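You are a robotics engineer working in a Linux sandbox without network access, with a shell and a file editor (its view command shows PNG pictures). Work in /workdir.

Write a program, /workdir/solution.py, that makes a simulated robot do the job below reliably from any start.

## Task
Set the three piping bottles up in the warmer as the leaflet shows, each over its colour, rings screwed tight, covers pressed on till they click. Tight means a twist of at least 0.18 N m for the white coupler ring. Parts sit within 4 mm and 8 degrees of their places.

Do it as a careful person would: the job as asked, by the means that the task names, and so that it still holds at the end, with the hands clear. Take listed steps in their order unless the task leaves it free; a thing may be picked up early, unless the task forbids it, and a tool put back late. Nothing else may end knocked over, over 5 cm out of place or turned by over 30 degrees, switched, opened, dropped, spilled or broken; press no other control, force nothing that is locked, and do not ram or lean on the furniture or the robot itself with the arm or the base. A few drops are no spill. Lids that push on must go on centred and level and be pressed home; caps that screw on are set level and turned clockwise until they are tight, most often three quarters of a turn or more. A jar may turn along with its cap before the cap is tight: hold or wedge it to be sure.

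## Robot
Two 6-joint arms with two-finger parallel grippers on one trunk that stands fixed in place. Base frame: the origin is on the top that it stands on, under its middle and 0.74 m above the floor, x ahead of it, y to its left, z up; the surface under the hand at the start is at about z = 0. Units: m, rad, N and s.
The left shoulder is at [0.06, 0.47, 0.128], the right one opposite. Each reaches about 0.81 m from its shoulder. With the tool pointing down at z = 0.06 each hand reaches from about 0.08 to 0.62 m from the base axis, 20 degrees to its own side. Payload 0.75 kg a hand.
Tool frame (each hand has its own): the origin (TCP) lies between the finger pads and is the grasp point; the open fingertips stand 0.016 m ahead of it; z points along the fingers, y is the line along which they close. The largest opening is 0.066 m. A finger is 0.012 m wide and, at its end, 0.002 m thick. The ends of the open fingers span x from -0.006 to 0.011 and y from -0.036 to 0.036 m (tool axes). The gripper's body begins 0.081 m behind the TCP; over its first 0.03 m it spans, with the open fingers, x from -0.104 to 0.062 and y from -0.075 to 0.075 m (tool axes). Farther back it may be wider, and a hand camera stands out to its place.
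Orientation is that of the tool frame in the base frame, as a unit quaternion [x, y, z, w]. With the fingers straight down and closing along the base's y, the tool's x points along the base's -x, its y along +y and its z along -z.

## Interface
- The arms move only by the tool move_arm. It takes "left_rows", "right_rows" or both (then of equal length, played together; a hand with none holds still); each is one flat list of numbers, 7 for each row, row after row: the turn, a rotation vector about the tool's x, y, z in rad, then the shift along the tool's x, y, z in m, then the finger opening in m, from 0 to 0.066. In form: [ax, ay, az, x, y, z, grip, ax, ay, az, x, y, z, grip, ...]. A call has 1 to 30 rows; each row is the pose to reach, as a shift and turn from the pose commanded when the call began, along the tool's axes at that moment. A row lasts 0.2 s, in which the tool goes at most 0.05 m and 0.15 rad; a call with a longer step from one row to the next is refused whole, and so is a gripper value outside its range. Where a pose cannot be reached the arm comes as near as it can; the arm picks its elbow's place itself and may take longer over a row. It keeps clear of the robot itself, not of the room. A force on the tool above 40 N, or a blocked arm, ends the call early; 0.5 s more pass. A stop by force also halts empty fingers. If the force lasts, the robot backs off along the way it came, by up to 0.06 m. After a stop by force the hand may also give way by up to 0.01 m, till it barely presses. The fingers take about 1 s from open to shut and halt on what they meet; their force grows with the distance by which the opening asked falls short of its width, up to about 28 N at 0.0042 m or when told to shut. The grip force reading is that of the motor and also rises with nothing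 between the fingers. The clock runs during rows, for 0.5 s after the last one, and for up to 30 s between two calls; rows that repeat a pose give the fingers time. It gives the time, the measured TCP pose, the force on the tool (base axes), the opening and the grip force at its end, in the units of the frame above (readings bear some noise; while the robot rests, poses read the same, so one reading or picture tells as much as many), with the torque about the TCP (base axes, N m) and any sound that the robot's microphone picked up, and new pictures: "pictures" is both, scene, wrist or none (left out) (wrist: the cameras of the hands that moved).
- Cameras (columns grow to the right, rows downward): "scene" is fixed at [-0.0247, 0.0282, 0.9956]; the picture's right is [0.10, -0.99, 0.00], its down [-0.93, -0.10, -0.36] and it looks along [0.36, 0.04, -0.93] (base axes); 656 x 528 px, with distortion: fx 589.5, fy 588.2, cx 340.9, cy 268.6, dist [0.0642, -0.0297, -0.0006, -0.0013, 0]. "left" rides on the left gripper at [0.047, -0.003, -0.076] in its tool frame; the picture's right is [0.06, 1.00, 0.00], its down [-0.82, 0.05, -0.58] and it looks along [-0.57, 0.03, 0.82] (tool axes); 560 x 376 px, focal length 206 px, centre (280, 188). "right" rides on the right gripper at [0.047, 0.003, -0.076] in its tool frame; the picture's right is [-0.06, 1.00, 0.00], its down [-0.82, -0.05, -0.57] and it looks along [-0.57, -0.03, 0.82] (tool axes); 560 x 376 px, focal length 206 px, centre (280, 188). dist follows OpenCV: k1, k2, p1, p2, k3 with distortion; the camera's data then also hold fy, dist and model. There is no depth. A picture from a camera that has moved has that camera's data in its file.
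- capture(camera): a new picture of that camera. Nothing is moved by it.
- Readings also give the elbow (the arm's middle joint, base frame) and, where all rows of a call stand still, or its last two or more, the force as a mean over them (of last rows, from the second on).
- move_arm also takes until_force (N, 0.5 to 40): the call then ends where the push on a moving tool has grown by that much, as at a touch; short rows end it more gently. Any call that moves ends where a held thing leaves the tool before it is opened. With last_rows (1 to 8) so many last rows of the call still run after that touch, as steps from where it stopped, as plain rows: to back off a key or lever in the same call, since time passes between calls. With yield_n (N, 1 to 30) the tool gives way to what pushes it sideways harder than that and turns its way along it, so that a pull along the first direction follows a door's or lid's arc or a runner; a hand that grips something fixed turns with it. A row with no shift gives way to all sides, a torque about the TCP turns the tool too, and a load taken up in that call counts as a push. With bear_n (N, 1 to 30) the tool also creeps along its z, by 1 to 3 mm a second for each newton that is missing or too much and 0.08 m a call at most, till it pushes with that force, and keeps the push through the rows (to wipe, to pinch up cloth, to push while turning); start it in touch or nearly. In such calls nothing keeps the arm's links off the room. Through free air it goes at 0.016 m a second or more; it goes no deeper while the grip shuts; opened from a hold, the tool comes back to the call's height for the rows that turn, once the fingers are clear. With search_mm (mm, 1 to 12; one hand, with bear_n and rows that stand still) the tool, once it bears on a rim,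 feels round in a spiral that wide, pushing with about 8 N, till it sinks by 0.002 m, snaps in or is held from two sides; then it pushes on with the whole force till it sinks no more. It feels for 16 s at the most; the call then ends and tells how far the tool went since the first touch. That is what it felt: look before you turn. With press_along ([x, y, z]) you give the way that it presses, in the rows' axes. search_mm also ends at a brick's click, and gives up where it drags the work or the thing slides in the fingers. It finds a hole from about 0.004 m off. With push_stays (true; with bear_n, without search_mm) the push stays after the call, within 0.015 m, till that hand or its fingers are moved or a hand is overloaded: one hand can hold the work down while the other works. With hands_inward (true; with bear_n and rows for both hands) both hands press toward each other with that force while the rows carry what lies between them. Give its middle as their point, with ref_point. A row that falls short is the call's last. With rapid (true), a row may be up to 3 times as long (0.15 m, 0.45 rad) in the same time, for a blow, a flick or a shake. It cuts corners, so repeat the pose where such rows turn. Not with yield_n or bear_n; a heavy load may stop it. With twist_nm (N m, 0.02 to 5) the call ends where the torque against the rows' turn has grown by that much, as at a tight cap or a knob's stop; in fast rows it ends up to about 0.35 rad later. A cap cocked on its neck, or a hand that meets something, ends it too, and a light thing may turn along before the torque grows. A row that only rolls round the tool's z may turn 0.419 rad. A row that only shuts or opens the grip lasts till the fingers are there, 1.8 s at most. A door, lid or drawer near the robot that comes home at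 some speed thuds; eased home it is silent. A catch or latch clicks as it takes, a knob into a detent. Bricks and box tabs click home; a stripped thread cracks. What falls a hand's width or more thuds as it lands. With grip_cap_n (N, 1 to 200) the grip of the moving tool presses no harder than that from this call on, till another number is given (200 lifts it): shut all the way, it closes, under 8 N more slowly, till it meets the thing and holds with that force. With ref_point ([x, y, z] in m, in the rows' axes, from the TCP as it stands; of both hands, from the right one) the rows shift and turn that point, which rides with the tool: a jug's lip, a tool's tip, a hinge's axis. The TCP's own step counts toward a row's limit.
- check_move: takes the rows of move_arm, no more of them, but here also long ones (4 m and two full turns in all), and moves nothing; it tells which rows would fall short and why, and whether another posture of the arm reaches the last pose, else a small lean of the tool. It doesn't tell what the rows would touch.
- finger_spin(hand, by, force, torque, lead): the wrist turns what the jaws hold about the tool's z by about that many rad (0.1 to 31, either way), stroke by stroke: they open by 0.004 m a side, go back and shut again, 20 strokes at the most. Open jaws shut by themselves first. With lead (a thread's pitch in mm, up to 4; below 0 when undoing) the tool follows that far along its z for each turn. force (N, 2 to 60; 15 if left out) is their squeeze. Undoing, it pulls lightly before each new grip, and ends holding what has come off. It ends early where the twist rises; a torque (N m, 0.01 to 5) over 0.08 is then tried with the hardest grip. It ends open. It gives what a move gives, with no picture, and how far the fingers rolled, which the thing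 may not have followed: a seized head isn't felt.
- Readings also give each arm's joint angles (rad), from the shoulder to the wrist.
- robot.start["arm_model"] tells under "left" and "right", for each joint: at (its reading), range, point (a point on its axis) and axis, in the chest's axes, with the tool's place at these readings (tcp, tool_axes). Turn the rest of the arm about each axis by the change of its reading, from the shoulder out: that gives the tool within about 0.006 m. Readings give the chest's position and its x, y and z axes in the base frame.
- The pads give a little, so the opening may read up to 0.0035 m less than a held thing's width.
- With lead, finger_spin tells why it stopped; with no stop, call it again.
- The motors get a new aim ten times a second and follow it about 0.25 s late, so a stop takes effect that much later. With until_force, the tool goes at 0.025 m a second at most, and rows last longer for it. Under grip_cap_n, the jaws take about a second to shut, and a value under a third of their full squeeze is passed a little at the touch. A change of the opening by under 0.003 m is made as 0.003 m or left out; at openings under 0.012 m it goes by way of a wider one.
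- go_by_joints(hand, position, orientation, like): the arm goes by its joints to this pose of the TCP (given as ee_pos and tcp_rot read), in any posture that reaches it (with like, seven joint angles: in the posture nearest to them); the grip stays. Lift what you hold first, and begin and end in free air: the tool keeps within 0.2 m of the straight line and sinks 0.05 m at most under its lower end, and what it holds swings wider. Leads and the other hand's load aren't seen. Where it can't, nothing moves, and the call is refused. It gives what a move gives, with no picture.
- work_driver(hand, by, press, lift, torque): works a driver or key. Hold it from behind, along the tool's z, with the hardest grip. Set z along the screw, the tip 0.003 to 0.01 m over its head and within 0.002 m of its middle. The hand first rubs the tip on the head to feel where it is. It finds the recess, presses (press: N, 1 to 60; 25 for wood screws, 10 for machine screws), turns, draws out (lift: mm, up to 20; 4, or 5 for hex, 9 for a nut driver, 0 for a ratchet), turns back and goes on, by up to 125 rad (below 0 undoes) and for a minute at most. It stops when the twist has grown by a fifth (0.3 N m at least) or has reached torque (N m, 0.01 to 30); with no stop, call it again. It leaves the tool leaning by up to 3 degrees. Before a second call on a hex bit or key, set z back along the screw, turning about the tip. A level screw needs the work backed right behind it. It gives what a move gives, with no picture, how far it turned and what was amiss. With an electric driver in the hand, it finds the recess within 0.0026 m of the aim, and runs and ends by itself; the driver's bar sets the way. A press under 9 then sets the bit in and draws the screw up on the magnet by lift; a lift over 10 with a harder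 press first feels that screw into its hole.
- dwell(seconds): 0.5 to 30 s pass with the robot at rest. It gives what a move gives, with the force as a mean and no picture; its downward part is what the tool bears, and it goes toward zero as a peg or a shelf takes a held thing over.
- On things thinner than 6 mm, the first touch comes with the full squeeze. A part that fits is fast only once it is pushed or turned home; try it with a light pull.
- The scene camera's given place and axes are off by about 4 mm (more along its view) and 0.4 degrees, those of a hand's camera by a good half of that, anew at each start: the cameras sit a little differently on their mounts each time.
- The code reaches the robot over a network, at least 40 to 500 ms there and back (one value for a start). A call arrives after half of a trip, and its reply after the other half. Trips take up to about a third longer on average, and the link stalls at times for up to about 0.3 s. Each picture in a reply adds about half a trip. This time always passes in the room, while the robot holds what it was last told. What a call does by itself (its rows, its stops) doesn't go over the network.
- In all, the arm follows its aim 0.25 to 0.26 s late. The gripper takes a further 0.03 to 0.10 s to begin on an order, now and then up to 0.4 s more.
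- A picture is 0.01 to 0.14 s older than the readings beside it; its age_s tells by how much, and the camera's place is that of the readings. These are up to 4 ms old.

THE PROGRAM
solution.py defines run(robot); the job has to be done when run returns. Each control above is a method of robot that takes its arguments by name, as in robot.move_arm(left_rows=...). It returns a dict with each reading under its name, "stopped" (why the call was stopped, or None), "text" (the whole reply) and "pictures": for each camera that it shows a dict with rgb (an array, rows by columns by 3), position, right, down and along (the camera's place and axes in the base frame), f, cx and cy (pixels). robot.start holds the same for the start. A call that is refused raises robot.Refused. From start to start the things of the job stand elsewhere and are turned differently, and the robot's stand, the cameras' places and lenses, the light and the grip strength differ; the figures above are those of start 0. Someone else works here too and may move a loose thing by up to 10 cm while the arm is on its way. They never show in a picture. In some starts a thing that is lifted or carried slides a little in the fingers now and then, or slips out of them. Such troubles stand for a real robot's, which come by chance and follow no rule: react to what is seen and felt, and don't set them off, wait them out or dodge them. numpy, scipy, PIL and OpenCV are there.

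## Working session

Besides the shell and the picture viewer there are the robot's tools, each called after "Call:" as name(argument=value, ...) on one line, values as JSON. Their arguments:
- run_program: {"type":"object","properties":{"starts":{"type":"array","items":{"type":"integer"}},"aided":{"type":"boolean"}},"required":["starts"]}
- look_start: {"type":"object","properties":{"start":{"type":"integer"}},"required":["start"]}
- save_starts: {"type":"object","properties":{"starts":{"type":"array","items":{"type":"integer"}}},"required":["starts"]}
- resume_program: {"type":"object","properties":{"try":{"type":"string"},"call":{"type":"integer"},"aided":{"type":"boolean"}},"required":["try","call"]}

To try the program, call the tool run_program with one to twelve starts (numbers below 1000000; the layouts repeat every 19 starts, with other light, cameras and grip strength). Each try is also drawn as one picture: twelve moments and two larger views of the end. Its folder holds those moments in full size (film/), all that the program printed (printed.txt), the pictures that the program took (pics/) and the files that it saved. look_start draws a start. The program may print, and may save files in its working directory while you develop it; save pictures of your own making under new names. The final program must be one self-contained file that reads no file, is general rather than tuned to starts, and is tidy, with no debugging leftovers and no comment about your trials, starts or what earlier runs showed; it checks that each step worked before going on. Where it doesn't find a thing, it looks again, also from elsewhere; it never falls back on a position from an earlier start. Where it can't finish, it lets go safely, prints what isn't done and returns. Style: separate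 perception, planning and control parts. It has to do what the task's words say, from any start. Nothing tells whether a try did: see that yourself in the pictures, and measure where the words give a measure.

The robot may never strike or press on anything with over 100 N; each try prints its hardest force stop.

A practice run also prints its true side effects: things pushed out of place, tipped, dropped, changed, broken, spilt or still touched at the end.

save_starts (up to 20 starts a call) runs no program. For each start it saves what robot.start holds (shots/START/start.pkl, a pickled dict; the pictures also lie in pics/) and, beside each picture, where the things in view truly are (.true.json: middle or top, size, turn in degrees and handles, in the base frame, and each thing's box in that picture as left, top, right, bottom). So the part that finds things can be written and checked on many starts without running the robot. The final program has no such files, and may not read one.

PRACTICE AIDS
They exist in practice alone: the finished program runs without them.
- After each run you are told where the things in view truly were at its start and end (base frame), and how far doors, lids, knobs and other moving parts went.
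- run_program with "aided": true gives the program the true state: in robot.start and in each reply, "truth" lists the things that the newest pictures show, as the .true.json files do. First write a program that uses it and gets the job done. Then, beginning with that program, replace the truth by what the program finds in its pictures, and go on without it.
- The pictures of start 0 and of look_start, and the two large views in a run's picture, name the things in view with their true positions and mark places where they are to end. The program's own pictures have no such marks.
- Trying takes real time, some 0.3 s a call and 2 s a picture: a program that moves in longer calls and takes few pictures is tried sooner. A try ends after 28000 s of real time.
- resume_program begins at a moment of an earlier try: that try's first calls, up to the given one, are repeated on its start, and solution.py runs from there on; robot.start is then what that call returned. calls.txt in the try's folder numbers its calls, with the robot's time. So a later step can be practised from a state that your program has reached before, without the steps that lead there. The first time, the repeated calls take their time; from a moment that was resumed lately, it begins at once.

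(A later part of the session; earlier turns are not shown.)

View /workdir/runs/002_start1/pics/000_scene.png

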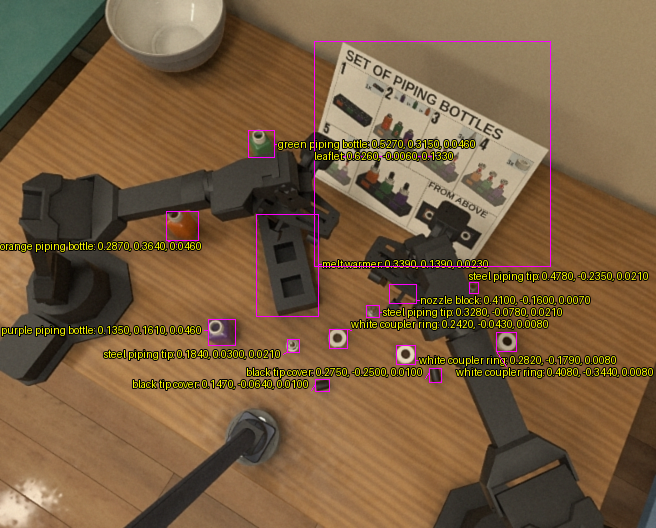

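```bash
cd /workdir; mkdir -p viz; python3 -c "
import cv2,numpy as np
for k in range(4):
    ims=[]
    for s in range(k*6,k*6+6):
        if s<19:
            im=cv2.imread(f'shots/{s}/pics/000_scene.png'); cv2.putText(im,str(s),(10,30),0,1,(0,255,255),2)
        else: im=np.zeros((528,656,3),np.uint8)
        im=cv2.resize(im,(656,528)); ims.append(im)
    cv2.imwrite(f'viz/m{k}.png',np.vstack([np.hstack(ims[:3]),np.hstack(ims[3:])]))
import json,pickle
for s in range(19):
    st=pickle.load(open(f'shots/{s}/start.pkl','rb'))
    p=st['pictures']['scene']
    print('---',s,p['rgb'].shape,p['position'],p['along'],p['f'], st['pictures']['left']['f'],st['pictures']['left']['rgb'].shape, st['chest position'], st['arm_model']['left']['point'][0])
    d=json.load(open(f'shots/{s}/pics/000_scene.true.json'))
    for t in d['things']: print('  ',t['name'],t['centre'],t['size'],t['yaw'],t['tilt'])
"
```

```text
--- 0 (528, 656, 3) [-0.0247  0.0282  0.9956] [ 0.3604  0.0373 -0.9321] 589.5 205.7 (376, 560, 3) [0.0001, 0.0001, 0.1282] [0.06, 0.47, -0.048]
   melt warmer [0.434, 0.107, 0.023] [0.24, 0.084, 0.046] -104.0 0
   orange piping bottle [0.215, 0.224, 0.046] [0.04, 0.04, 0.092] -149.0 0
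   steel piping tip [0.234, 0.095, 0.021] [0.025, 0.025, 0.041] 19.0 0
   green piping bottle [0.316, 0.331, 0.046] [0.04, 0.04, 0.092] -113.0 0
   steel piping tip [0.332, 0.15, 0.021] [0.025, 0.025, 0.041] 105.0 0
   purple piping bottle [0.421, 0.425, 0.046] [0.04, 0.04, 0.092] 165.0 0
   steel piping tip [0.439, -0.136, 0.021] [0.025, 0.025, 0.041] 95.0 0
   white coupler ring [0.314, 0.018, 0.008] [0.037, 0.037, 0.016] -108.0 0
   black tip cover [0.142, 0.153, 0.01] [0.02, 0.02, 0.026] -17.0 90
   white coupler ring [0.388, -0.27, 0.008] [0.037, 0.037, 0.016] 155.0 0
   black tip cover [0.268, -0.194, 0.01] [0.02, 0.02, 0.026] -66.0 90
   white coupler ring [0.128, -0.001, 0.008] [0.037, 0.037, 0.016] -109.0 0
   black tip cover [0.083, -0.109, 0.01] [0.02, 0.02, 0.026] -78.0 90
   nozzle block [0.36, -0.11, 0.007] [0.15, 0.044, 0.014] -90.0 0
   leaflet [0.637, 0.181, 0.133] [0.42, 0.193, 0.265] -95.0 0
--- 1 (528, 656, 3) [ 0.0897 -0.1363  1.0404] [ 0.2629  0.1526 -0.9527] 503.6 205.7 (376, 560, 3) [0.0001, -0.0001, 0.128] [0.06, 0.47, -0.048]
   melt warmer [0.339, 0.139, 0.023] [0.24, 0.084, 0.046] -137.0 0
   orange piping bottle [0.287, 0.364, 0.046] [0.04, 0.04, 0.092] 109.0 0
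   steel piping tip [0.328, -0.078, 0.021] [0.025, 0.025, 0.041] 69.0 0
   green piping bottle [0.527, 0.315, 0.046] [0.04, 0.04, 0.092] 63.0 0
   steel piping tip [0.184, 0.03, 0.021] [0.025, 0.025, 0.041] 151.0 0
   purple piping bottle [0.135, 0.161, 0.046] [0.04, 0.04, 0.092] 125.0 0
   steel piping tip [0.478, -0.235, 0.021] [0.025, 0.025, 0.041] 107.0 0
   white coupler ring [0.242, -0.043, 0.008] [0.037, 0.037, 0.016] -56.0 0
   black tip cover [0.147, -0.064, 0.01] [0.02, 0.02, 0.026] -48.0 90
   white coupler ring [0.282, -0.179, 0.008] [0.037, 0.037, 0.016] 64.0 0
   black tip cover [0.467, -0.157, 0.01] [0.02, 0.02, 0.026] 162.0 90
   white coupler ring [0.408, -0.344, 0.008] [0.037, 0.037, 0.016] 168.0 0
   black tip cover [0.275, -0.25, 0.01] [0.02, 0.02, 0.026] -142.0 90
   nozzle block [0.41, -0.16, 0.007] [0.15, 0.044, 0.014] -90.0 0
   leaflet [0.626, -0.006, 0.133] [0.42, 0.193, 0.265] -93.0 0
--- 2 (528, 656, 3) [ 0.1165 -0.0266  1.068 ] [ 0.1004  0.0502 -0.9937] 474.8 205.7 (376, 560, 3) [0.0, -0.0001, 0.1279] [0.06, 0.47, -0.048]
   melt warmer [0.234, 0.254, 0.023] [0.24, 0.084, 0.046] 97.0 0
   orange piping bottle [0.449, 0.151, 0.046] [0.04, 0.04, 0.092] -159.0 0
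   green piping bottle [0.344, 0.16, 0.046] [0.04, 0.04, 0.092] -164.0 0
   steel piping tip [0.217, 0.063, 0.021] [0.025, 0.025, 0.041] 43.0 0
   purple piping bottle [0.075, 0.176, 0.046] [0.04, 0.04, 0.092] 111.0 0
   steel piping tip [0.201, -0.08, 0.021] [0.025, 0.025, 0.041] -113.0 0
   white coupler ring [0.492, -0.258, 0.008] [0.037, 0.037, 0.016] -41.0 0
   black tip cover [0.309, -0.002, 0.01] [0.02, 0.02, 0.026] 58.0 90
   white coupler ring [0.215, -0.245, 0.008] [0.037, 0.037, 0.016] -100.0 0
   black tip cover [0.206, -0.359, 0.01] [0.02, 0.02, 0.026] -46.0 90
   white coupler ring [0.111, -0.078, 0.008] [0.037, 0.037, 0.016] -97.0 0
   black tip cover [0.142, 0.012, 0.01] [0.02, 0.02, 0.026] -42.0 90
   nozzle block [0.36, -0.21, 0.007] [0.15, 0.044, 0.014] -90.0 0
   leaflet [0.625, 0.135, 0.133] [0.42, 0.193, 0.265] -83.0 0
--- 3 (528, 656, 3) [ 0.0471 -0.0558  1.07  ] [ 0.2443  0.0343 -0.9691] 587.6 205.7 (376, 560, 3) [-0.0001, -0.0, 0.1279] [0.06, 0.47, -0.048]
   melt warmer [0.262, 0.115, 0.023] [0.24, 0.084, 0.046] 162.0 0
   orange piping bottle [0.358, 0.26, 0.046] [0.04, 0.04, 0.092] 154.0 0
   steel piping tip [0.288, -0.315, 0.021] [0.025, 0.025, 0.041] -35.0 0
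   green piping bottle [0.342, -0.04, 0.046] [0.04, 0.04, 0.092] -38.0 0
   steel piping tip [0.516, -0.148, 0.021] [0.025, 0.025, 0.041] -45.0 0
   purple piping bottle [0.485, 0.087, 0.046] [0.04, 0.04, 0.092] 91.0 0
   steel piping tip [0.403, -0.081, 0.021] [0.025, 0.025, 0.041] -6.0 0
   white coupler ring [0.295, -0.246, 0.008] [0.037, 0.037, 0.016] -116.0 0
   black tip cover [0.222, -0.152, 0.01] [0.02, 0.02, 0.026] -112.0 90
   white coupler ring [0.219, -0.056, 0.008] [0.037, 0.037, 0.016] -157.0 0
   black tip cover [0.443, -0.01, 0.01] [0.02, 0.02, 0.026] 172.0 90
   white coupler ring [0.076, -0.079, 0.008] [0.037, 0.037, 0.016] 68.0 0
   black tip cover [0.32, -0.178, 0.01] [0.02, 0.02, 0.026] 32.0 90
   nozzle block [0.41, -0.21, 0.007] [0.15, 0.044, 0.014] -90.0 0
   leaflet [0.646, 0.14, 0.133] [0.42, 0.193, 0.265] -98.0 0
--- 4 (528, 656, 3) [0.0622 0.0353 1.0364] [ 0.1668  0.1052 -0.9804] 469.6 205.7 (376, 560, 3) [-0.0002, 0.0002, 0.1279] [0.06, 0.47, -0.048]
   melt warmer [0.252, 0.228, 0.023] [0.24, 0.084, 0.046] 178.0 0
   orange piping bottle [0.506, 0.353, 0.046] [0.04, 0.04, 0.092] -11.0 0
   steel piping tip [0.235, 0.065, 0.021] [0.025, 0.025, 0.041] -152.0 0
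   green piping bottle [0.263, 0.369, 0.046] [0.04, 0.04, 0.092] 117.0 0
   steel piping tip [0.31, 0.081, 0.021] [0.025, 0.025, 0.041] 82.0 0
   purple piping bottle [0.27, -0.016, 0.046] [0.04, 0.04, 0.092] 44.0 0
   steel piping tip [0.229, -0.145, 0.021] [0.025, 0.025, 0.041] -150.0 0
   white coupler ring [0.469, 0.112, 0.008] [0.037, 0.037, 0.016] -61.0 0
   black tip cover [0.47, -0.176, 0.01] [0.02, 0.02, 0.026] -7.0 90
   white coupler ring [0.37, -0.026, 0.008] [0.037, 0.037, 0.016] 117.0 0
   black tip cover [0.163, -0.276, 0.01] [0.02, 0.02, 0.026] 100.0 90
   white coupler ring [0.089, -0.04, 0.008] [0.037, 0.037, 0.016] 17.0 0
   black tip cover [0.173, 0.018, 0.01] [0.02, 0.02, 0.026] 16.0 90
   nozzle block [0.36, -0.16, 0.007] [0.15, 0.044, 0.014] -90.0 0
   leaflet [0.653, 0.177, 0.133] [0.42, 0.193, 0.265] -90.0 0
--- 5 (528, 656, 3) [-0.019  -0.0552  1.1197] [ 0.314   0.0312 -0.9489] 718.8 205.7 (376, 560, 3) [-0.0001, -0.0, 0.1279] [0.06, 0.47, -0.048]
   melt warmer [0.322, 0.076, 0.023] [0.24, 0.084, 0.046] -74.0 0
   orange piping bottle [0.196, 0.153, 0.046] [0.04, 0.04, 0.092] -47.0 0
   steel piping tip [0.084, -0.082, 0.021] [0.025, 0.025, 0.041] 156.0 0
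   green piping bottle [0.436, -0.087, 0.046] [0.04, 0.04, 0.092] 88.0 0
   steel piping tip [0.297, -0.347, 0.021] [0.025, 0.025, 0.041] 2.0 0
   purple piping bottle [0.193, 0.264, 0.046] [0.04, 0.04, 0.092] -153.0 0
   steel piping tip [0.11, 0.04, 0.021] [0.025, 0.025, 0.041] 0.0 0
   white coupler ring [0.217, -0.285, 0.008] [0.037, 0.037, 0.016] -97.0 0
   black tip cover [0.082, 0.09, 0.01] [0.02, 0.02, 0.026] 152.0 90
   white coupler ring [0.296, -0.191, 0.008] [0.037, 0.037, 0.016] -54.0 0
   black tip cover [0.157, -0.143, 0.01] [0.02, 0.02, 0.026] -116.0 90
   white coupler ring [0.475, -0.297, 0.008] [0.037, 0.037, 0.016] 15.0 0
   black tip cover [0.129, -0.264, 0.01] [0.02, 0.02, 0.026] -81.0 90
   nozzle block [0.36, -0.21, 0.007] [0.15, 0.044, 0.014] -90.0 0
   leaflet [0.629, 0.189, 0.133] [0.42, 0.193, 0.265] -90.0 0
--- 6 (528, 656, 3) [0.1112 0.1028 1.1045] [ 0.1085 -0.1123 -0.9877] 430.3 205.7 (376, 560, 3) [0.0001, 0.0, 0.1281] [0.06, 0.47, -0.048]
   melt warmer [0.401, 0.149, 0.023] [0.24, 0.084, 0.046] 173.0 0
   orange piping bottle [0.259, 0.473, 0.046] [0.04, 0.04, 0.092] 20.0 0
   steel piping tip [0.252, -0.095, 0.021] [0.025, 0.025, 0.041] 83.0 0
   green piping bottle [0.234, 0.324, 0.046] [0.04, 0.04, 0.092] 27.0 0
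   steel piping tip [0.22, 0.106, 0.021] [0.025, 0.025, 0.041] 37.0 0
   purple piping bottle [0.21, 0.188, 0.046] [0.04, 0.04, 0.092] -37.0 0
   steel piping tip [0.319, -0.367, 0.021] [0.025, 0.025, 0.041] -129.0 0
   white coupler ring [0.509, -0.141, 0.008] [0.037, 0.037, 0.016] 65.0 0
   black tip cover [0.219, 0.043, 0.01] [0.02, 0.02, 0.026] 164.0 90
   white coupler ring [0.333, 0.018, 0.008] [0.037, 0.037, 0.016] 121.0 0
   black tip cover [0.334, -0.095, 0.01] [0.02, 0.02, 0.026] -56.0 90
   white coupler ring [0.17, -0.009, 0.008] [0.037, 0.037, 0.016] -159.0 0
   black tip cover [0.258, -0.289, 0.01] [0.02, 0.02, 0.026] 36.0 90
   nozzle block [0.41, -0.16, 0.007] [0.15, 0.044, 0.014] -90.0 0
   leaflet [0.713, 0.13, 0.133] [0.42, 0.193, 0.265] -90.0 0
--- 7 (528, 656, 3) [0.0403 0.1037 1.035 ] [ 0.2064 -0.0502 -0.9772] 703.4 205.7 (376, 560, 3) [-0.0001, -0.0001, 0.1282] [0.06, 0.47, -0.048]
   melt warmer [0.263, 0.192, 0.023] [0.24, 0.084, 0.046] -171.0 0
   orange piping bottle [0.383, 0.373, 0.046] [0.04, 0.04, 0.092] -164.0 0
   steel piping tip [0.252, -0.168, 0.021] [0.025, 0.025, 0.041] 46.0 0
   green piping bottle [0.273, -0.013, 0.046] [0.04, 0.04, 0.092] -136.0 0
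   steel piping tip [0.245, -0.222, 0.021] [0.025, 0.025, 0.041] -59.0 0
   purple piping bottle [0.139, 0.051, 0.046] [0.04, 0.04, 0.092] -20.0 0
   steel piping tip [0.308, -0.191, 0.021] [0.025, 0.025, 0.041] -24.0 0
   white coupler ring [0.569, -0.176, 0.008] [0.037, 0.037, 0.016] -172.0 0
   black tip cover [0.363, 0.029, 0.01] [0.02, 0.02, 0.026] -39.0 90
   white coupler ring [0.226, 0.076, 0.008] [0.037, 0.037, 0.016] -102.0 0
   black tip cover [0.224, -0.277, 0.01] [0.02, 0.02, 0.026] -58.0 90
   white coupler ring [0.176, -0.145, 0.008] [0.037, 0.037, 0.016] 71.0 0
   black tip cover [0.458, -0.275, 0.01] [0.02, 0.02, 0.026] 112.0 90
   nozzle block [0.41, -0.16, 0.007] [0.15, 0.044, 0.014] -90.0 0
   leaflet [0.566, 0.181, 0.133] [0.42, 0.193, 0.265] -88.0 0
--- 8 (528, 656, 3) [-0.3513  0.1757  1.3734] [ 0.2999 -0.1258 -0.9456] 718.8 205.7 (376, 560, 3) [0.0, 0.0002, 0.1279] [0.06, 0.47, -0.048]
   melt warmer [0.149, 0.151, 0.023] [0.24, 0.084, 0.046] 159.0 0
   orange piping bottle [0.216, 0.366, 0.046] [0.04, 0.04, 0.092] 33.0 0
   steel piping tip [0.194, -0.069, 0.021] [0.025, 0.025, 0.041] 26.0 0
   green piping bottle [0.027, 0.286, 0.046] [0.04, 0.04, 0.092] -51.0 0
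   steel piping tip [0.335, 0.096, 0.021] [0.025, 0.025, 0.041] -167.0 0
   purple piping bottle [0.362, 0.037, 0.046] [0.04, 0.04, 0.092] -127.0 0
   steel piping tip [0.305, -0.072, 0.021] [0.025, 0.025, 0.041] 148.0 0
   white coupler ring [0.317, -0.377, 0.008] [0.037, 0.037, 0.016] -23.0 0
   black tip cover [0.399, -0.13, 0.01] [0.02, 0.02, 0.026] 178.0 90
   white coupler ring [0.169, -0.345, 0.008] [0.037, 0.037, 0.016] -68.0 0
   black tip cover [0.285, 0.032, 0.01] [0.02, 0.02, 0.026] 146.0 90
   white coupler ring [0.181, -0.261, 0.008] [0.037, 0.037, 0.016] 151.0 0
   black tip cover [0.171, -0.118, 0.01] [0.02, 0.02, 0.026] -20.0 90
   nozzle block [0.31, -0.21, 0.007] [0.15, 0.044, 0.014] -90.0 0
   leaflet [0.554, -0.06, 0.133] [0.42, 0.193, 0.265] -93.0 0
--- 9 (528, 656, 3) [-0.0549 -0.2322  1.3527] [ 0.2262  0.2087 -0.9515] 718.8 205.7 (376, 560, 3) [0.0002, 0.0, 0.128] [0.06, 0.47, -0.048]
   melt warmer [0.225, 0.015, 0.023] [0.24, 0.084, 0.046] 4.0 0
   orange piping bottle [0.327, 0.478, 0.046] [0.04, 0.04, 0.092] -23.0 0
   steel piping tip [0.357, 0.16, 0.021] [0.025, 0.025, 0.041] -148.0 0
   green piping bottle [0.178, 0.197, 0.046] [0.04, 0.04, 0.092] 79.0 0
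   steel piping tip [0.261, -0.296, 0.021] [0.025, 0.025, 0.041] 109.0 0
   purple piping bottle [0.167, 0.306, 0.046] [0.04, 0.04, 0.092] -95.0 0
   steel piping tip [0.347, -0.252, 0.021] [0.025, 0.025, 0.041] -97.0 0
   white coupler ring [0.242, 0.136, 0.008] [0.037, 0.037, 0.016] 125.0 0
   black tip cover [0.31, -0.145, 0.01] [0.02, 0.02, 0.026] 24.0 90
   white coupler ring [0.44, 0.017, 0.008] [0.037, 0.037, 0.016] 91.0 0
   black tip cover [0.235, -0.154, 0.01] [0.02, 0.02, 0.026] -154.0 90
   white coupler ring [0.183, -0.103, 0.008] [0.037, 0.037, 0.016] 173.0 0
   black tip cover [0.143, -0.156, 0.01] [0.02, 0.02, 0.026] 2.0 90
   nozzle block [0.41, -0.16, 0.007] [0.15, 0.044, 0.014] -90.0 0
   leaflet [0.593, -0.032, 0.133] [0.42, 0.193, 0.265] -86.0 0
--- 10 (528, 656, 3) [ 0.1208 -0.0614  1.0687] [ 0.1792  0.0144 -0.9837] 484.1 205.7 (376, 560, 3) [0.0, -0.0001, 0.128] [0.06, 0.47, -0.048]
   melt warmer [0.427, 0.062, 0.023] [0.24, 0.084, 0.046] 144.0 0
   orange piping bottle [0.266, 0.36, 0.046] [0.04, 0.04, 0.092] 157.0 0
   steel piping tip [0.205, 0.002, 0.021] [0.025, 0.025, 0.041] -178.0 0
   green piping bottle [0.425, 0.218, 0.046] [0.04, 0.04, 0.092] -19.0 0
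   steel piping tip [0.121, -0.023, 0.021] [0.025, 0.025, 0.041] -32.0 0
   purple piping bottle [0.209, 0.095, 0.046] [0.04, 0.04, 0.092] -166.0 0
   steel piping tip [0.192, -0.145, 0.021] [0.025, 0.025, 0.041] -95.0 0
   white coupler ring [0.422, -0.096, 0.008] [0.037, 0.037, 0.016] 95.0 0
   black tip cover [0.312, -0.12, 0.01] [0.02, 0.02, 0.026] -178.0 90
   white coupler ring [0.542, -0.247, 0.008] [0.037, 0.037, 0.016] 26.0 0
   black tip cover [0.3, -0.259, 0.01] [0.02, 0.02, 0.026] -26.0 90
   white coupler ring [0.178, -0.216, 0.008] [0.037, 0.037, 0.016] 31.0 0
   black tip cover [0.277, -0.36, 0.01] [0.02, 0.02, 0.026] 119.0 90
   nozzle block [0.41, -0.21, 0.007] [0.15, 0.044, 0.014] -90.0 0
   leaflet [0.682, 0.04, 0.133] [0.42, 0.193, 0.265] -93.0 0
--- 11 (528, 656, 3) [-0.0502  0.437   1.3426] [ 0.3108 -0.3062 -0.8998] 718.8 205.7 (376, 560, 3) [0.0, -0.0, 0.128] [0.06, 0.47, -0.048]
   melt warmer [0.315, 0.093, 0.023] [0.24, 0.084, 0.046] -91.0 0
   orange piping bottle [0.455, 0.233, 0.046] [0.04, 0.04, 0.092] -134.0 0
   steel piping tip [0.343, 0.255, 0.021] [0.025, 0.025, 0.041] 166.0 0
   green piping bottle [0.368, 0.383, 0.046] [0.04, 0.04, 0.092] -164.0 0
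   steel piping tip [0.508, -0.243, 0.021] [0.025, 0.025, 0.041] -68.0 0
   purple piping bottle [0.183, 0.103, 0.046] [0.04, 0.04, 0.092] 167.0 0
   steel piping tip [0.248, -0.212, 0.021] [0.025, 0.025, 0.041] 81.0 0
   white coupler ring [0.417, 0.055, 0.008] [0.037, 0.037, 0.016] -77.0 0
   black tip cover [0.208, -0.15, 0.01] [0.02, 0.02, 0.026] 164.0 90
   white coupler ring [0.5, -0.169, 0.008] [0.037, 0.037, 0.016] 124.0 0
   black tip cover [0.204, 0.04, 0.01] [0.02, 0.02, 0.026] -100.0 90
   white coupler ring [0.249, -0.3, 0.008] [0.037, 0.037, 0.016] 86.0 0
   black tip cover [0.302, -0.101, 0.01] [0.02, 0.02, 0.026] 25.0 90
   nozzle block [0.41, -0.16, 0.007] [0.15, 0.044, 0.014] -90.0 0
   leaflet [0.642, 0.223, 0.133] [0.42, 0.193, 0.265] -101.0 0
--- 12 (528, 656, 3) [-0.4753 -0.75    0.9509] [ 0.5404  0.5695 -0.6194] 718.8 205.7 (376, 560, 3) [0.0001, 0.0, 0.1278] [0.06, 0.47, -0.048]
   melt warmer [0.217, 0.243, 0.023] [0.24, 0.084, 0.046] 23.0 0
   orange piping bottle [0.242, 0.481, 0.046] [0.04, 0.04, 0.092] 34.0 0
   steel piping tip [0.15, 0.092, 0.021] [0.025, 0.025, 0.041] 176.0 0
   green piping bottle [0.406, 0.22, 0.046] [0.04, 0.04, 0.092] -91.0 0
   steel piping tip [0.085, -0.218, 0.021] [0.025, 0.025, 0.041] 99.0 0
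   purple piping bottle [0.316, 0.43, 0.046] [0.04, 0.04, 0.092] -5.0 0
   steel piping tip [0.133, -0.252, 0.021] [0.025, 0.025, 0.041] -161.0 0
   white coupler ring [0.127, -0.073, 0.008] [0.037, 0.037, 0.016] 170.0 0
   black tip cover [0.246, -0.06, 0.01] [0.02, 0.02, 0.026] -172.0 90
   white coupler ring [0.442, -0.313, 0.008] [0.037, 0.037, 0.016] 55.0 0
   black tip cover [0.264, 0.024, 0.01] [0.02, 0.02, 0.026] -153.0 90
   white coupler ring [0.447, -0.134, 0.008] [0.037, 0.037, 0.016] 53.0 0
   black tip cover [0.319, 0.023, 0.01] [0.02, 0.02, 0.026] 147.0 90
   nozzle block [0.36, -0.21, 0.007] [0.15, 0.044, 0.014] -90.0 0
   leaflet [0.61, 0.141, 0.133] [0.42, 0.193, 0.265] -101.0 0
--- 13 (528, 656, 3) [0.0716 0.9091 0.9883] [ 0.156  -0.7151 -0.6814] 718.8 205.7 (376, 560, 3) [0.0, 0.0, 0.1281] [0.06, 0.47, -0.048]
   melt warmer [0.309, 0.014, 0.023] [0.24, 0.084, 0.046] -78.0 0
   orange piping bottle [0.276, 0.198, 0.046] [0.04, 0.04, 0.092] 164.0 0
   steel piping tip [0.076, -0.192, 0.021] [0.025, 0.025, 0.041] -118.0 0
   green piping bottle [0.168, 0.252, 0.046] [0.04, 0.04, 0.092] -100.0 0
   steel piping tip [0.519, -0.245, 0.021] [0.025, 0.025, 0.041] -29.0 0
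   purple piping bottle [0.386, 0.208, 0.046] [0.04, 0.04, 0.092] -134.0 0
   steel piping tip [0.224, -0.242, 0.021] [0.025, 0.025, 0.041] -148.0 0
   white coupler ring [0.215, -0.434, 0.008] [0.037, 0.037, 0.016] 112.0 0
   black tip cover [0.402, -0.111, 0.01] [0.02, 0.02, 0.026] 80.0 90
   black tip cover [0.304, -0.273, 0.01] [0.02, 0.02, 0.026] -93.0 90
   black tip cover [0.181, -0.119, 0.01] [0.02, 0.02, 0.026] -130.0 90
   nozzle block [0.41, -0.26, 0.007] [0.15, 0.044, 0.014] -90.0 0
   leaflet [0.654, 0.071, 0.133] [0.42, 0.193, 0.265] -94.0 0
--- 14 (528, 656, 3) [ 1.0000e-04 -1.2430e-01  1.0433e+00] [ 0.2222  0.1704 -0.96  ] 568.4 205.7 (376, 560, 3) [-0.0, 0.0002, 0.1281] [0.06, 0.47, -0.048]
   melt warmer [0.222, 0.01, 0.023] [0.24, 0.084, 0.046] 16.0 0
   orange piping bottle [0.303, 0.163, 0.046] [0.04, 0.04, 0.092] 151.0 0
   steel piping tip [0.069, -0.3, 0.021] [0.025, 0.025, 0.041] -15.0 0
   green piping bottle [0.271, 0.299, 0.046] [0.04, 0.04, 0.092] -132.0 0
   steel piping tip [0.284, -0.289, 0.021] [0.025, 0.025, 0.041] 66.0 0
   purple piping bottle [0.301, -0.155, 0.046] [0.04, 0.04, 0.092] -42.0 0
   steel piping tip [0.19, -0.102, 0.021] [0.025, 0.025, 0.041] 106.0 0
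   white coupler ring [0.392, 0.145, 0.008] [0.037, 0.037, 0.016] -135.0 0
   black tip cover [0.258, -0.222, 0.01] [0.02, 0.02, 0.026] -34.0 90
   white coupler ring [0.427, -0.131, 0.008] [0.037, 0.037, 0.016] -60.0 0
   black tip cover [0.199, -0.405, 0.01] [0.02, 0.02, 0.026] -110.0 90
   white coupler ring [0.165, -0.186, 0.008] [0.037, 0.037, 0.016] 12.0 0
   black tip cover [0.221, -0.159, 0.01] [0.02, 0.02, 0.026] 107.0 90
   nozzle block [0.41, -0.26, 0.007] [0.15, 0.044, 0.014] -90.0 0
   leaflet [0.654, -0.049, 0.133] [0.42, 0.193, 0.265] -96.0 0
--- 15 (528, 656, 3) [-0.0348  0.0649  1.0341] [ 0.3709 -0.0976 -0.9235] 718.8 205.7 (376, 560, 3) [-0.0, -0.0001, 0.1281] [0.06, 0.47, -0.048]
   melt warmer [0.361, 0.02, 0.023] [0.24, 0.084, 0.046] -7.0 0
   orange piping bottle [0.266, 0.257, 0.046] [0.04, 0.04, 0.092] 31.0 0
   steel piping tip [0.258, -0.253, 0.021] [0.025, 0.025, 0.041] -25.0 0
   green piping bottle [0.401, 0.131, 0.046] [0.04, 0.04, 0.092] 65.0 0
   steel piping tip [0.505, -0.19, 0.021] [0.025, 0.025, 0.041] -145.0 0
   purple piping bottle [0.198, 0.114, 0.046] [0.04, 0.04, 0.092] -99.0 0
   steel piping tip [0.115, -0.015, 0.021] [0.025, 0.025, 0.041] 37.0 0
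   white coupler ring [0.503, -0.106, 0.008] [0.037, 0.037, 0.016] 41.0 0
   black tip cover [0.273, -0.341, 0.01] [0.02, 0.02, 0.026] 60.0 90
   white coupler ring [0.421, -0.088, 0.008] [0.037, 0.037, 0.016] 164.0 0
   black tip cover [0.179, 0.003, 0.01] [0.02, 0.02, 0.026] 75.0 90
   white coupler ring [0.257, -0.141, 0.008] [0.037, 0.037, 0.016] 82.0 0
   black tip cover [0.309, -0.149, 0.01] [0.02, 0.02, 0.026] -16.0 90
   nozzle block [0.41, -0.26, 0.007] [0.15, 0.044, 0.014] -90.0 0
   leaflet [0.65, 0.056, 0.133] [0.42, 0.193, 0.265] -88.0 0
--- 16 (528, 656, 3) [0.0505 0.196  1.0815] [ 0.1274 -0.2102 -0.9693] 530.5 205.7 (376, 560, 3) [0.0, -0.0, 0.1283] [0.06, 0.47, -0.048]
   melt warmer [0.402, 0.008, 0.023] [0.24, 0.084, 0.046] 1.0 0
   orange piping bottle [0.218, 0.226, 0.046] [0.04, 0.04, 0.092] -108.0 0
   steel piping tip [0.354, -0.344, 0.021] [0.025, 0.025, 0.041] -175.0 0
   green piping bottle [0.334, 0.348, 0.046] [0.04, 0.04, 0.092] 155.0 0
   steel piping tip [0.438, 0.177, 0.021] [0.025, 0.025, 0.041] 105.0 0
   purple piping bottle [0.335, 0.204, 0.046] [0.04, 0.04, 0.092] -170.0 0
   steel piping tip [0.35, -0.123, 0.021] [0.025, 0.025, 0.041] -164.0 0
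   white coupler ring [0.273, 0.101, 0.008] [0.037, 0.037, 0.016] -104.0 0
   black tip cover [0.357, 0.085, 0.01] [0.02, 0.02, 0.026] 115.0 90
   white coupler ring [0.197, -0.359, 0.008] [0.037, 0.037, 0.016] -83.0 0
   black tip cover [0.291, -0.252, 0.01] [0.02, 0.02, 0.026] -106.0 90
   white coupler ring [0.189, 0.018, 0.008] [0.037, 0.037, 0.016] -159.0 0
   black tip cover [0.21, -0.127, 0.01] [0.02, 0.02, 0.026] 2.0 90
   nozzle block [0.41, -0.16, 0.007] [0.15, 0.044, 0.014] -90.0 0
   leaflet [0.659, 0.016, 0.133] [0.42, 0.193, 0.265] -87.0 0
--- 17 (528, 656, 3) [ 0.0387 -0.0288  1.0468] [ 0.2409 -0.0044 -0.9705] 548.9 205.7 (376, 560, 3) [-0.0, -0.0002, 0.1282] [0.06, 0.47, -0.048]
   melt warmer [0.316, 0.194, 0.023] [0.24, 0.084, 0.046] 169.0 0
   orange piping bottle [0.178, 0.364, 0.046] [0.04, 0.04, 0.092] -24.0 0
   steel piping tip [0.356, -0.051, 0.021] [0.025, 0.025, 0.041] -115.0 0
   green piping bottle [0.305, 0.007, 0.046] [0.04, 0.04, 0.092] 74.0 0
   steel piping tip [0.14, -0.026, 0.021] [0.025, 0.025, 0.041] -141.0 0
   purple piping bottle [0.249, 0.336, 0.046] [0.04, 0.04, 0.092] -33.0 0
   steel piping tip [0.233, -0.273, 0.021] [0.025, 0.025, 0.041] 99.0 0
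   white coupler ring [0.434, -0.023, 0.008] [0.037, 0.037, 0.016] -88.0 0
   black tip cover [0.138, -0.294, 0.01] [0.02, 0.02, 0.026] -175.0 90
   white coupler ring [0.191, -0.197, 0.008] [0.037, 0.037, 0.016] 155.0 0
   black tip cover [0.205, -0.349, 0.01] [0.02, 0.02, 0.026] 34.0 90
   white coupler ring [0.339, -0.136, 0.008] [0.037, 0.037, 0.016] 173.0 0
   black tip cover [0.282, -0.381, 0.01] [0.02, 0.02, 0.026] 111.0 90
   nozzle block [0.41, -0.26, 0.007] [0.15, 0.044, 0.014] -90.0 0
   leaflet [0.669, 0.1, 0.133] [0.42, 0.193, 0.265] -77.0 0
--- 18 (528, 656, 3) [-0.0619 -0.0969  1.1164] [ 0.2279  0.0684 -0.9713] 472.9 205.7 (376, 560, 3) [0.0003, 0.0, 0.1278] [0.06, 0.47, -0.048]
   melt warmer [0.325, 0.047, 0.023] [0.24, 0.084, 0.046] -86.0 0
   orange piping bottle [0.203, -0.019, 0.046] [0.04, 0.04, 0.092] -144.0 0
   steel piping tip [0.425, -0.06, 0.021] [0.025, 0.025, 0.041] 16.0 0
   green piping bottle [0.265, 0.294, 0.046] [0.04, 0.04, 0.092] -35.0 0
   steel piping tip [0.203, -0.287, 0.021] [0.025, 0.025, 0.041] 119.0 0
   purple piping bottle [0.304, 0.388, 0.046] [0.04, 0.04, 0.092] 107.0 0
   steel piping tip [0.091, -0.281, 0.021] [0.025, 0.025, 0.041] -130.0 0
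   white coupler ring [0.173, 0.047, 0.008] [0.037, 0.037, 0.016] 84.0 0
   black tip cover [0.444, -0.414, 0.01] [0.02, 0.02, 0.026] 24.0 90
   white coupler ring [0.475, 0.046, 0.008] [0.037, 0.037, 0.016] -133.0 0
   black tip cover [0.219, -0.124, 0.01] [0.02, 0.02, 0.026] 72.0 90
   white coupler ring [0.477, -0.342, 0.008] [0.037, 0.037, 0.016] -155.0 0
   black tip cover [0.261, -0.311, 0.01] [0.02, 0.02, 0.026] -75.0 90
   nozzle block [0.41, -0.26, 0.007] [0.15, 0.044, 0.014] -90.0 0
   leaflet [0.671, 0.015, 0.133] [0.42, 0.193, 0.265] -89.0 0
```

View /workdir/viz/m0.png

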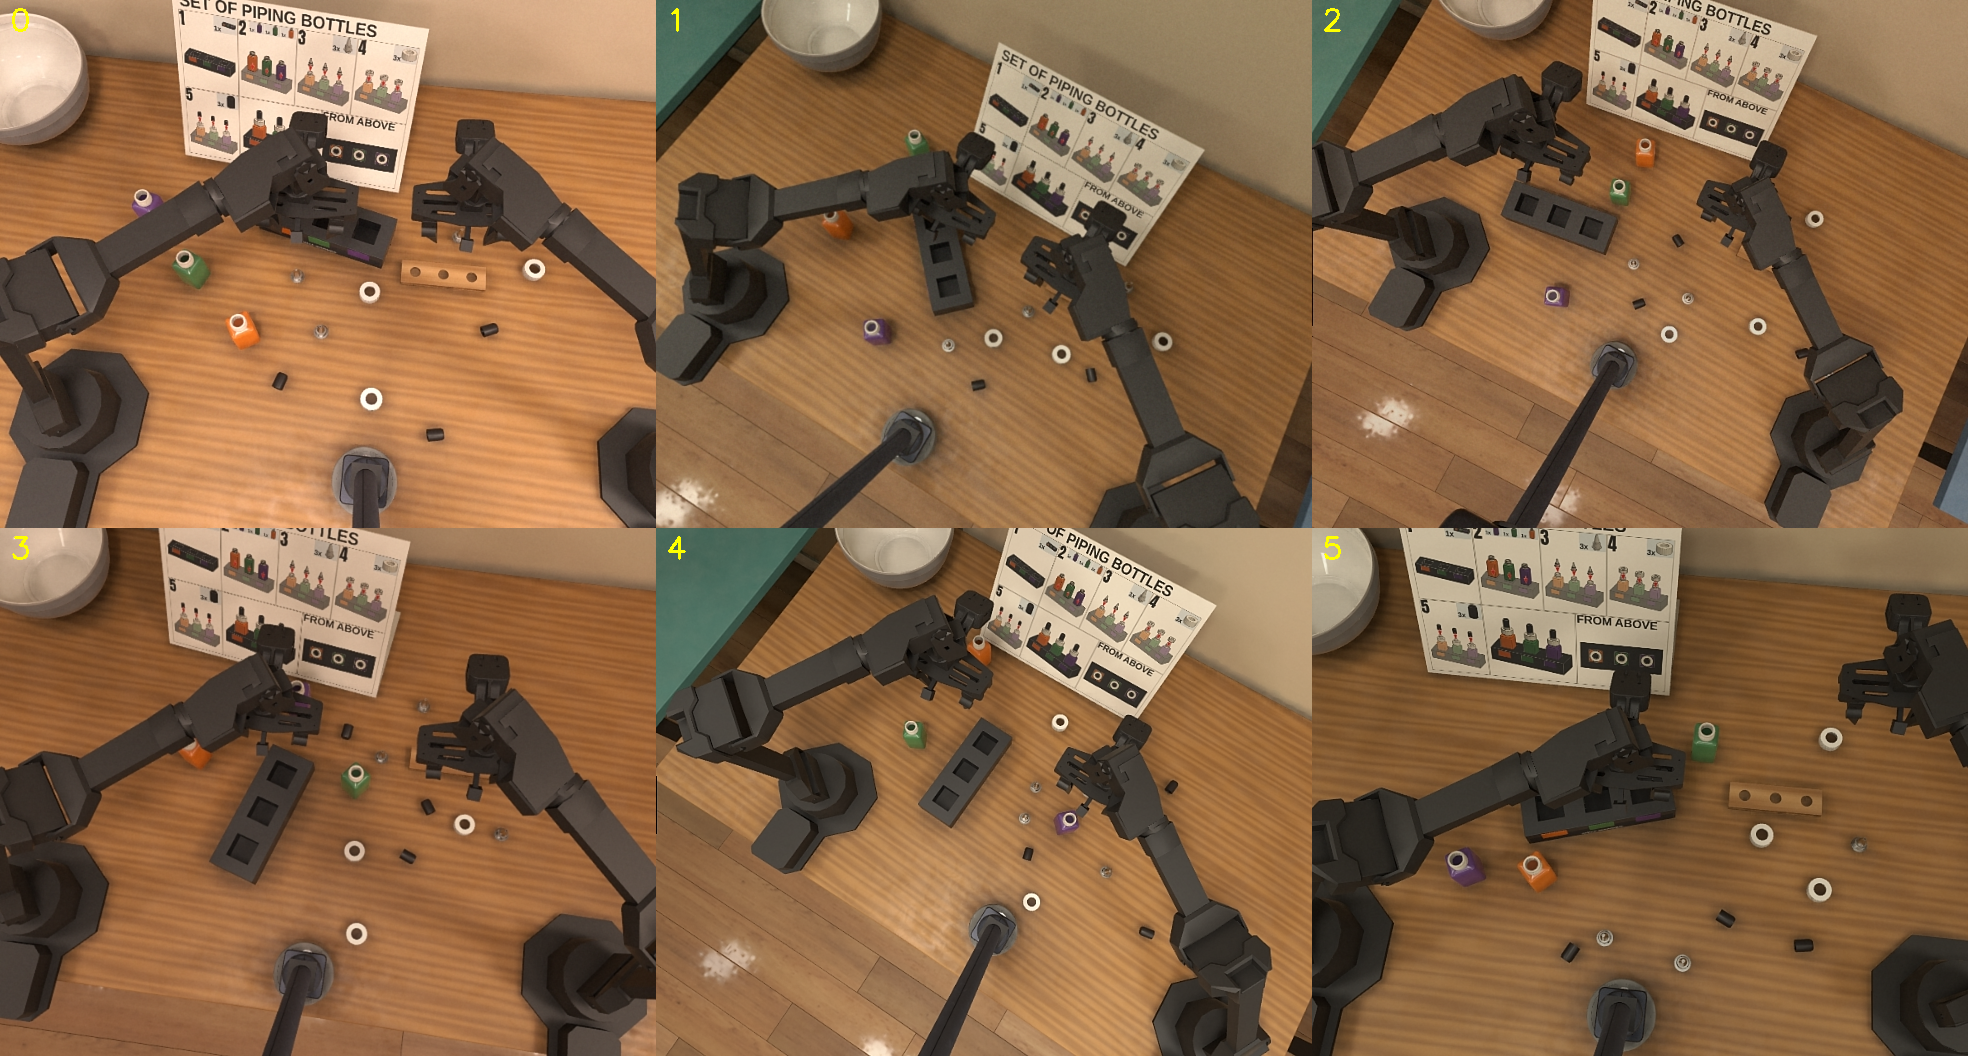

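View /workdir/viz/m1.png

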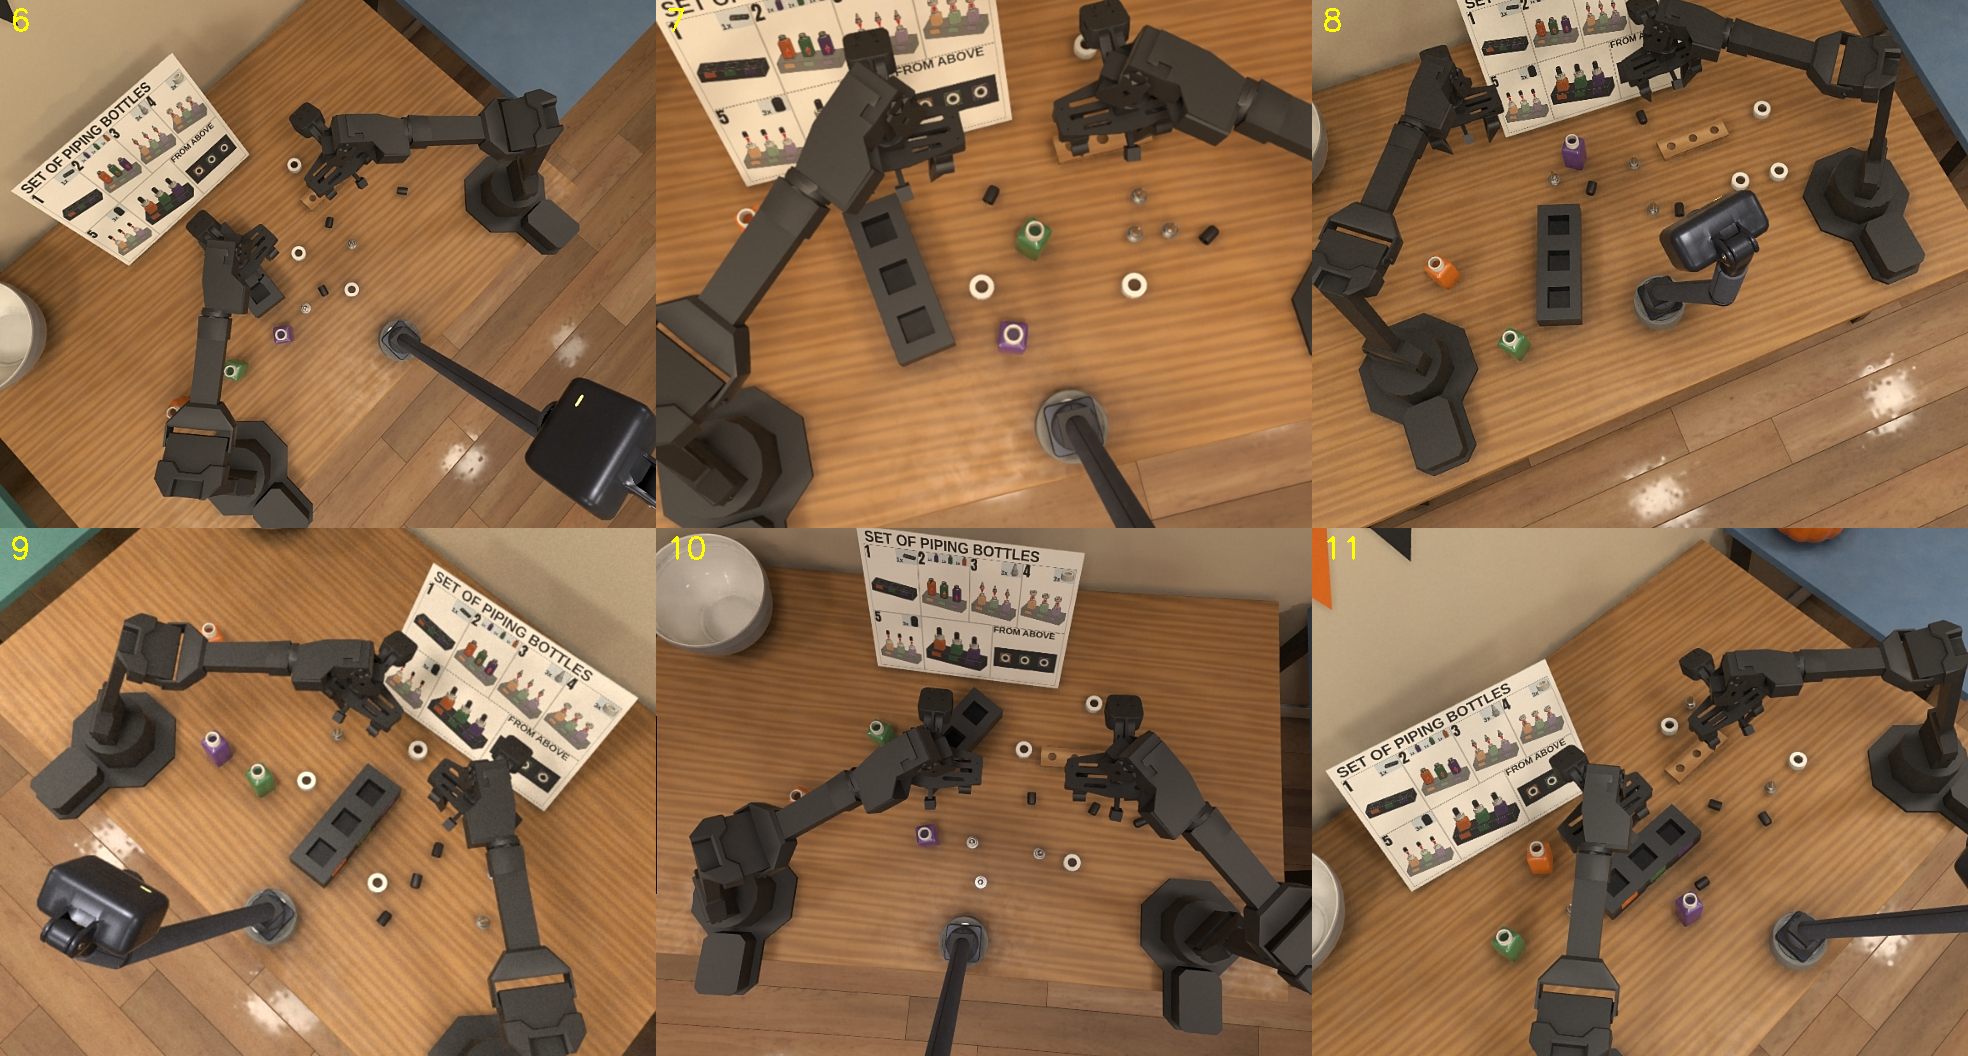

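View /workdir/viz/m2.png

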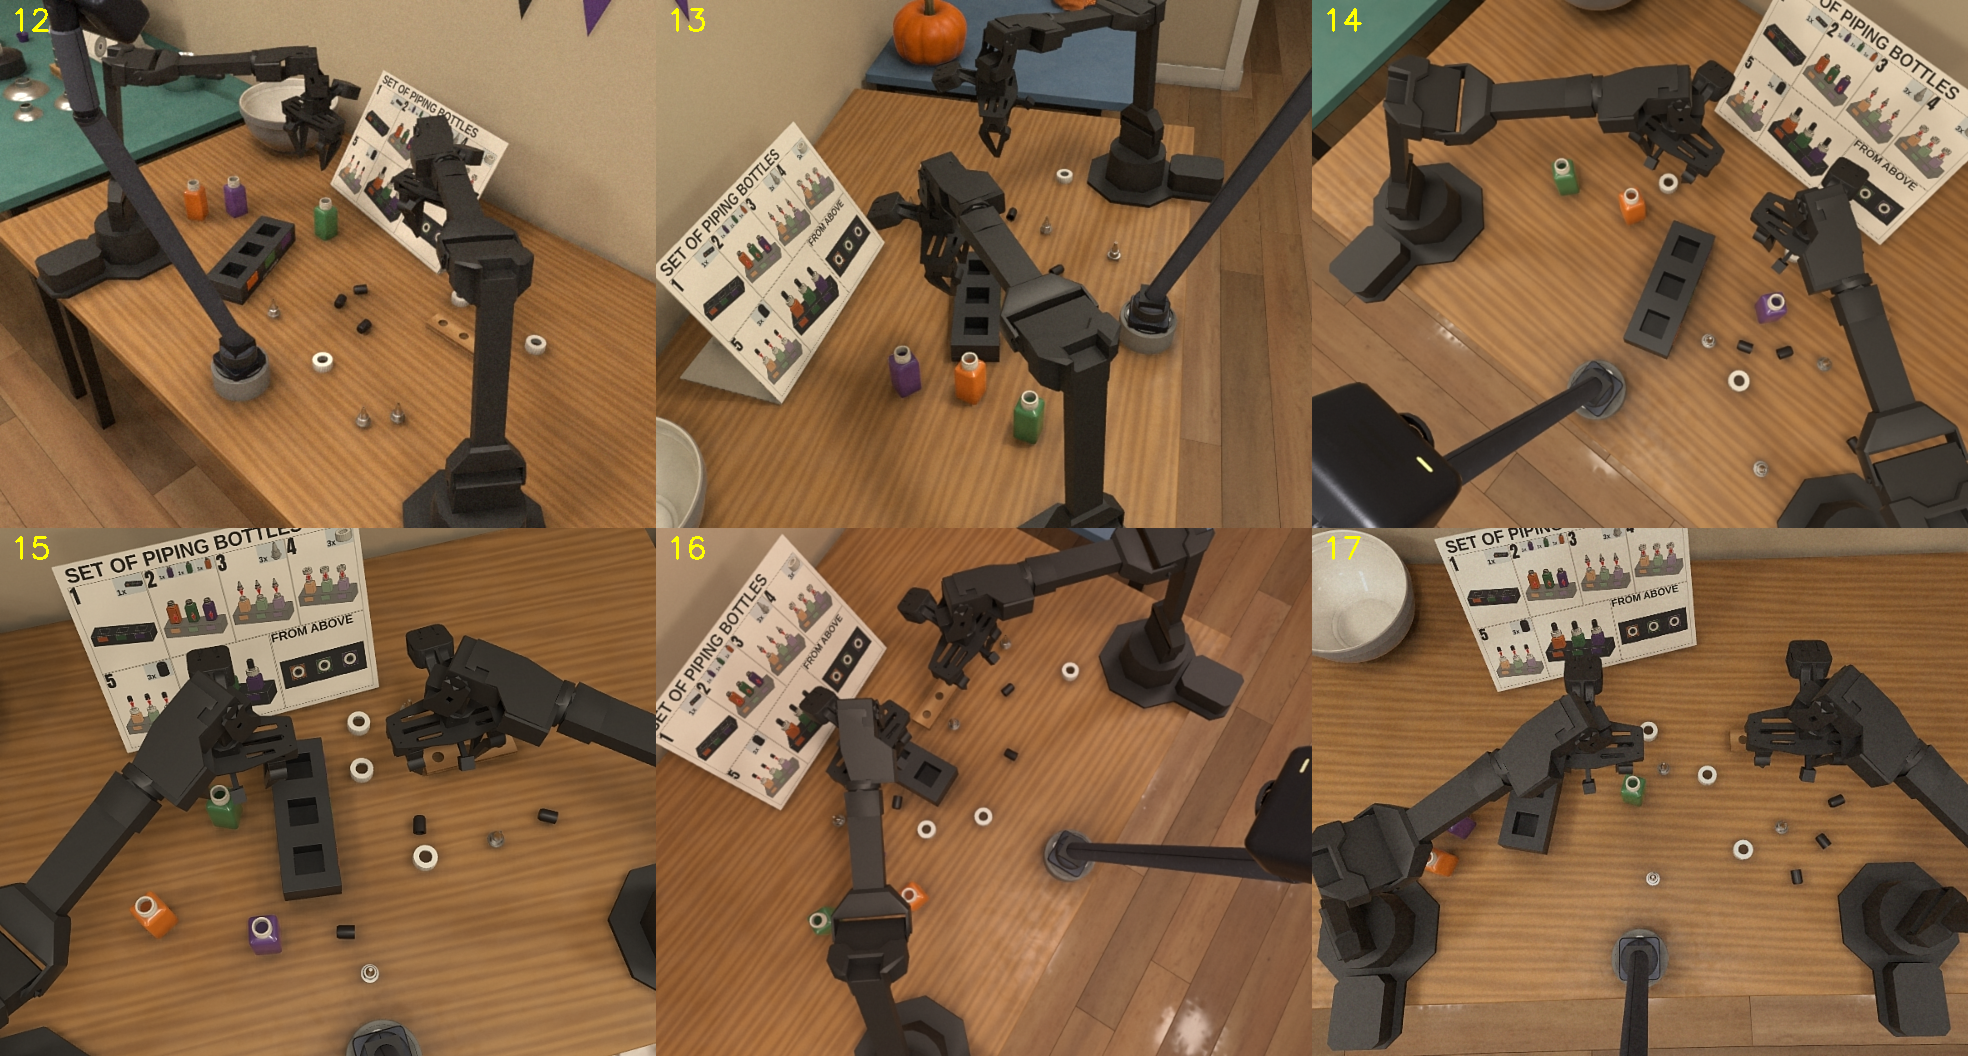

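```bash
cd /workdir; python3 -c "
import cv2,numpy as np
im=cv2.imread('shots/10/pics/000_scene.png')[0:170,190:440]
a=cv2.resize(im,None,fx=5,fy=5,interpolation=cv2.INTER_CUBIC)
cv2.imwrite('viz/leaf.png',a)
im=cv2.imread('shots/5/pics/000_scene.png')[0:175,80:380]
a=cv2.resize(im,None,fx=5,fy=5,interpolation=cv2.INTER_CUBIC)
cv2.imwrite('viz/leaf2.png',a)
im=cv2.imread('shots/0/pics/000_left.png')
cv2.imwrite('viz/l0.png',cv2.resize(im,None,fx=3,fy=3,interpolation=cv2.INTER_CUBIC))
"
```

```text
(no output)
```

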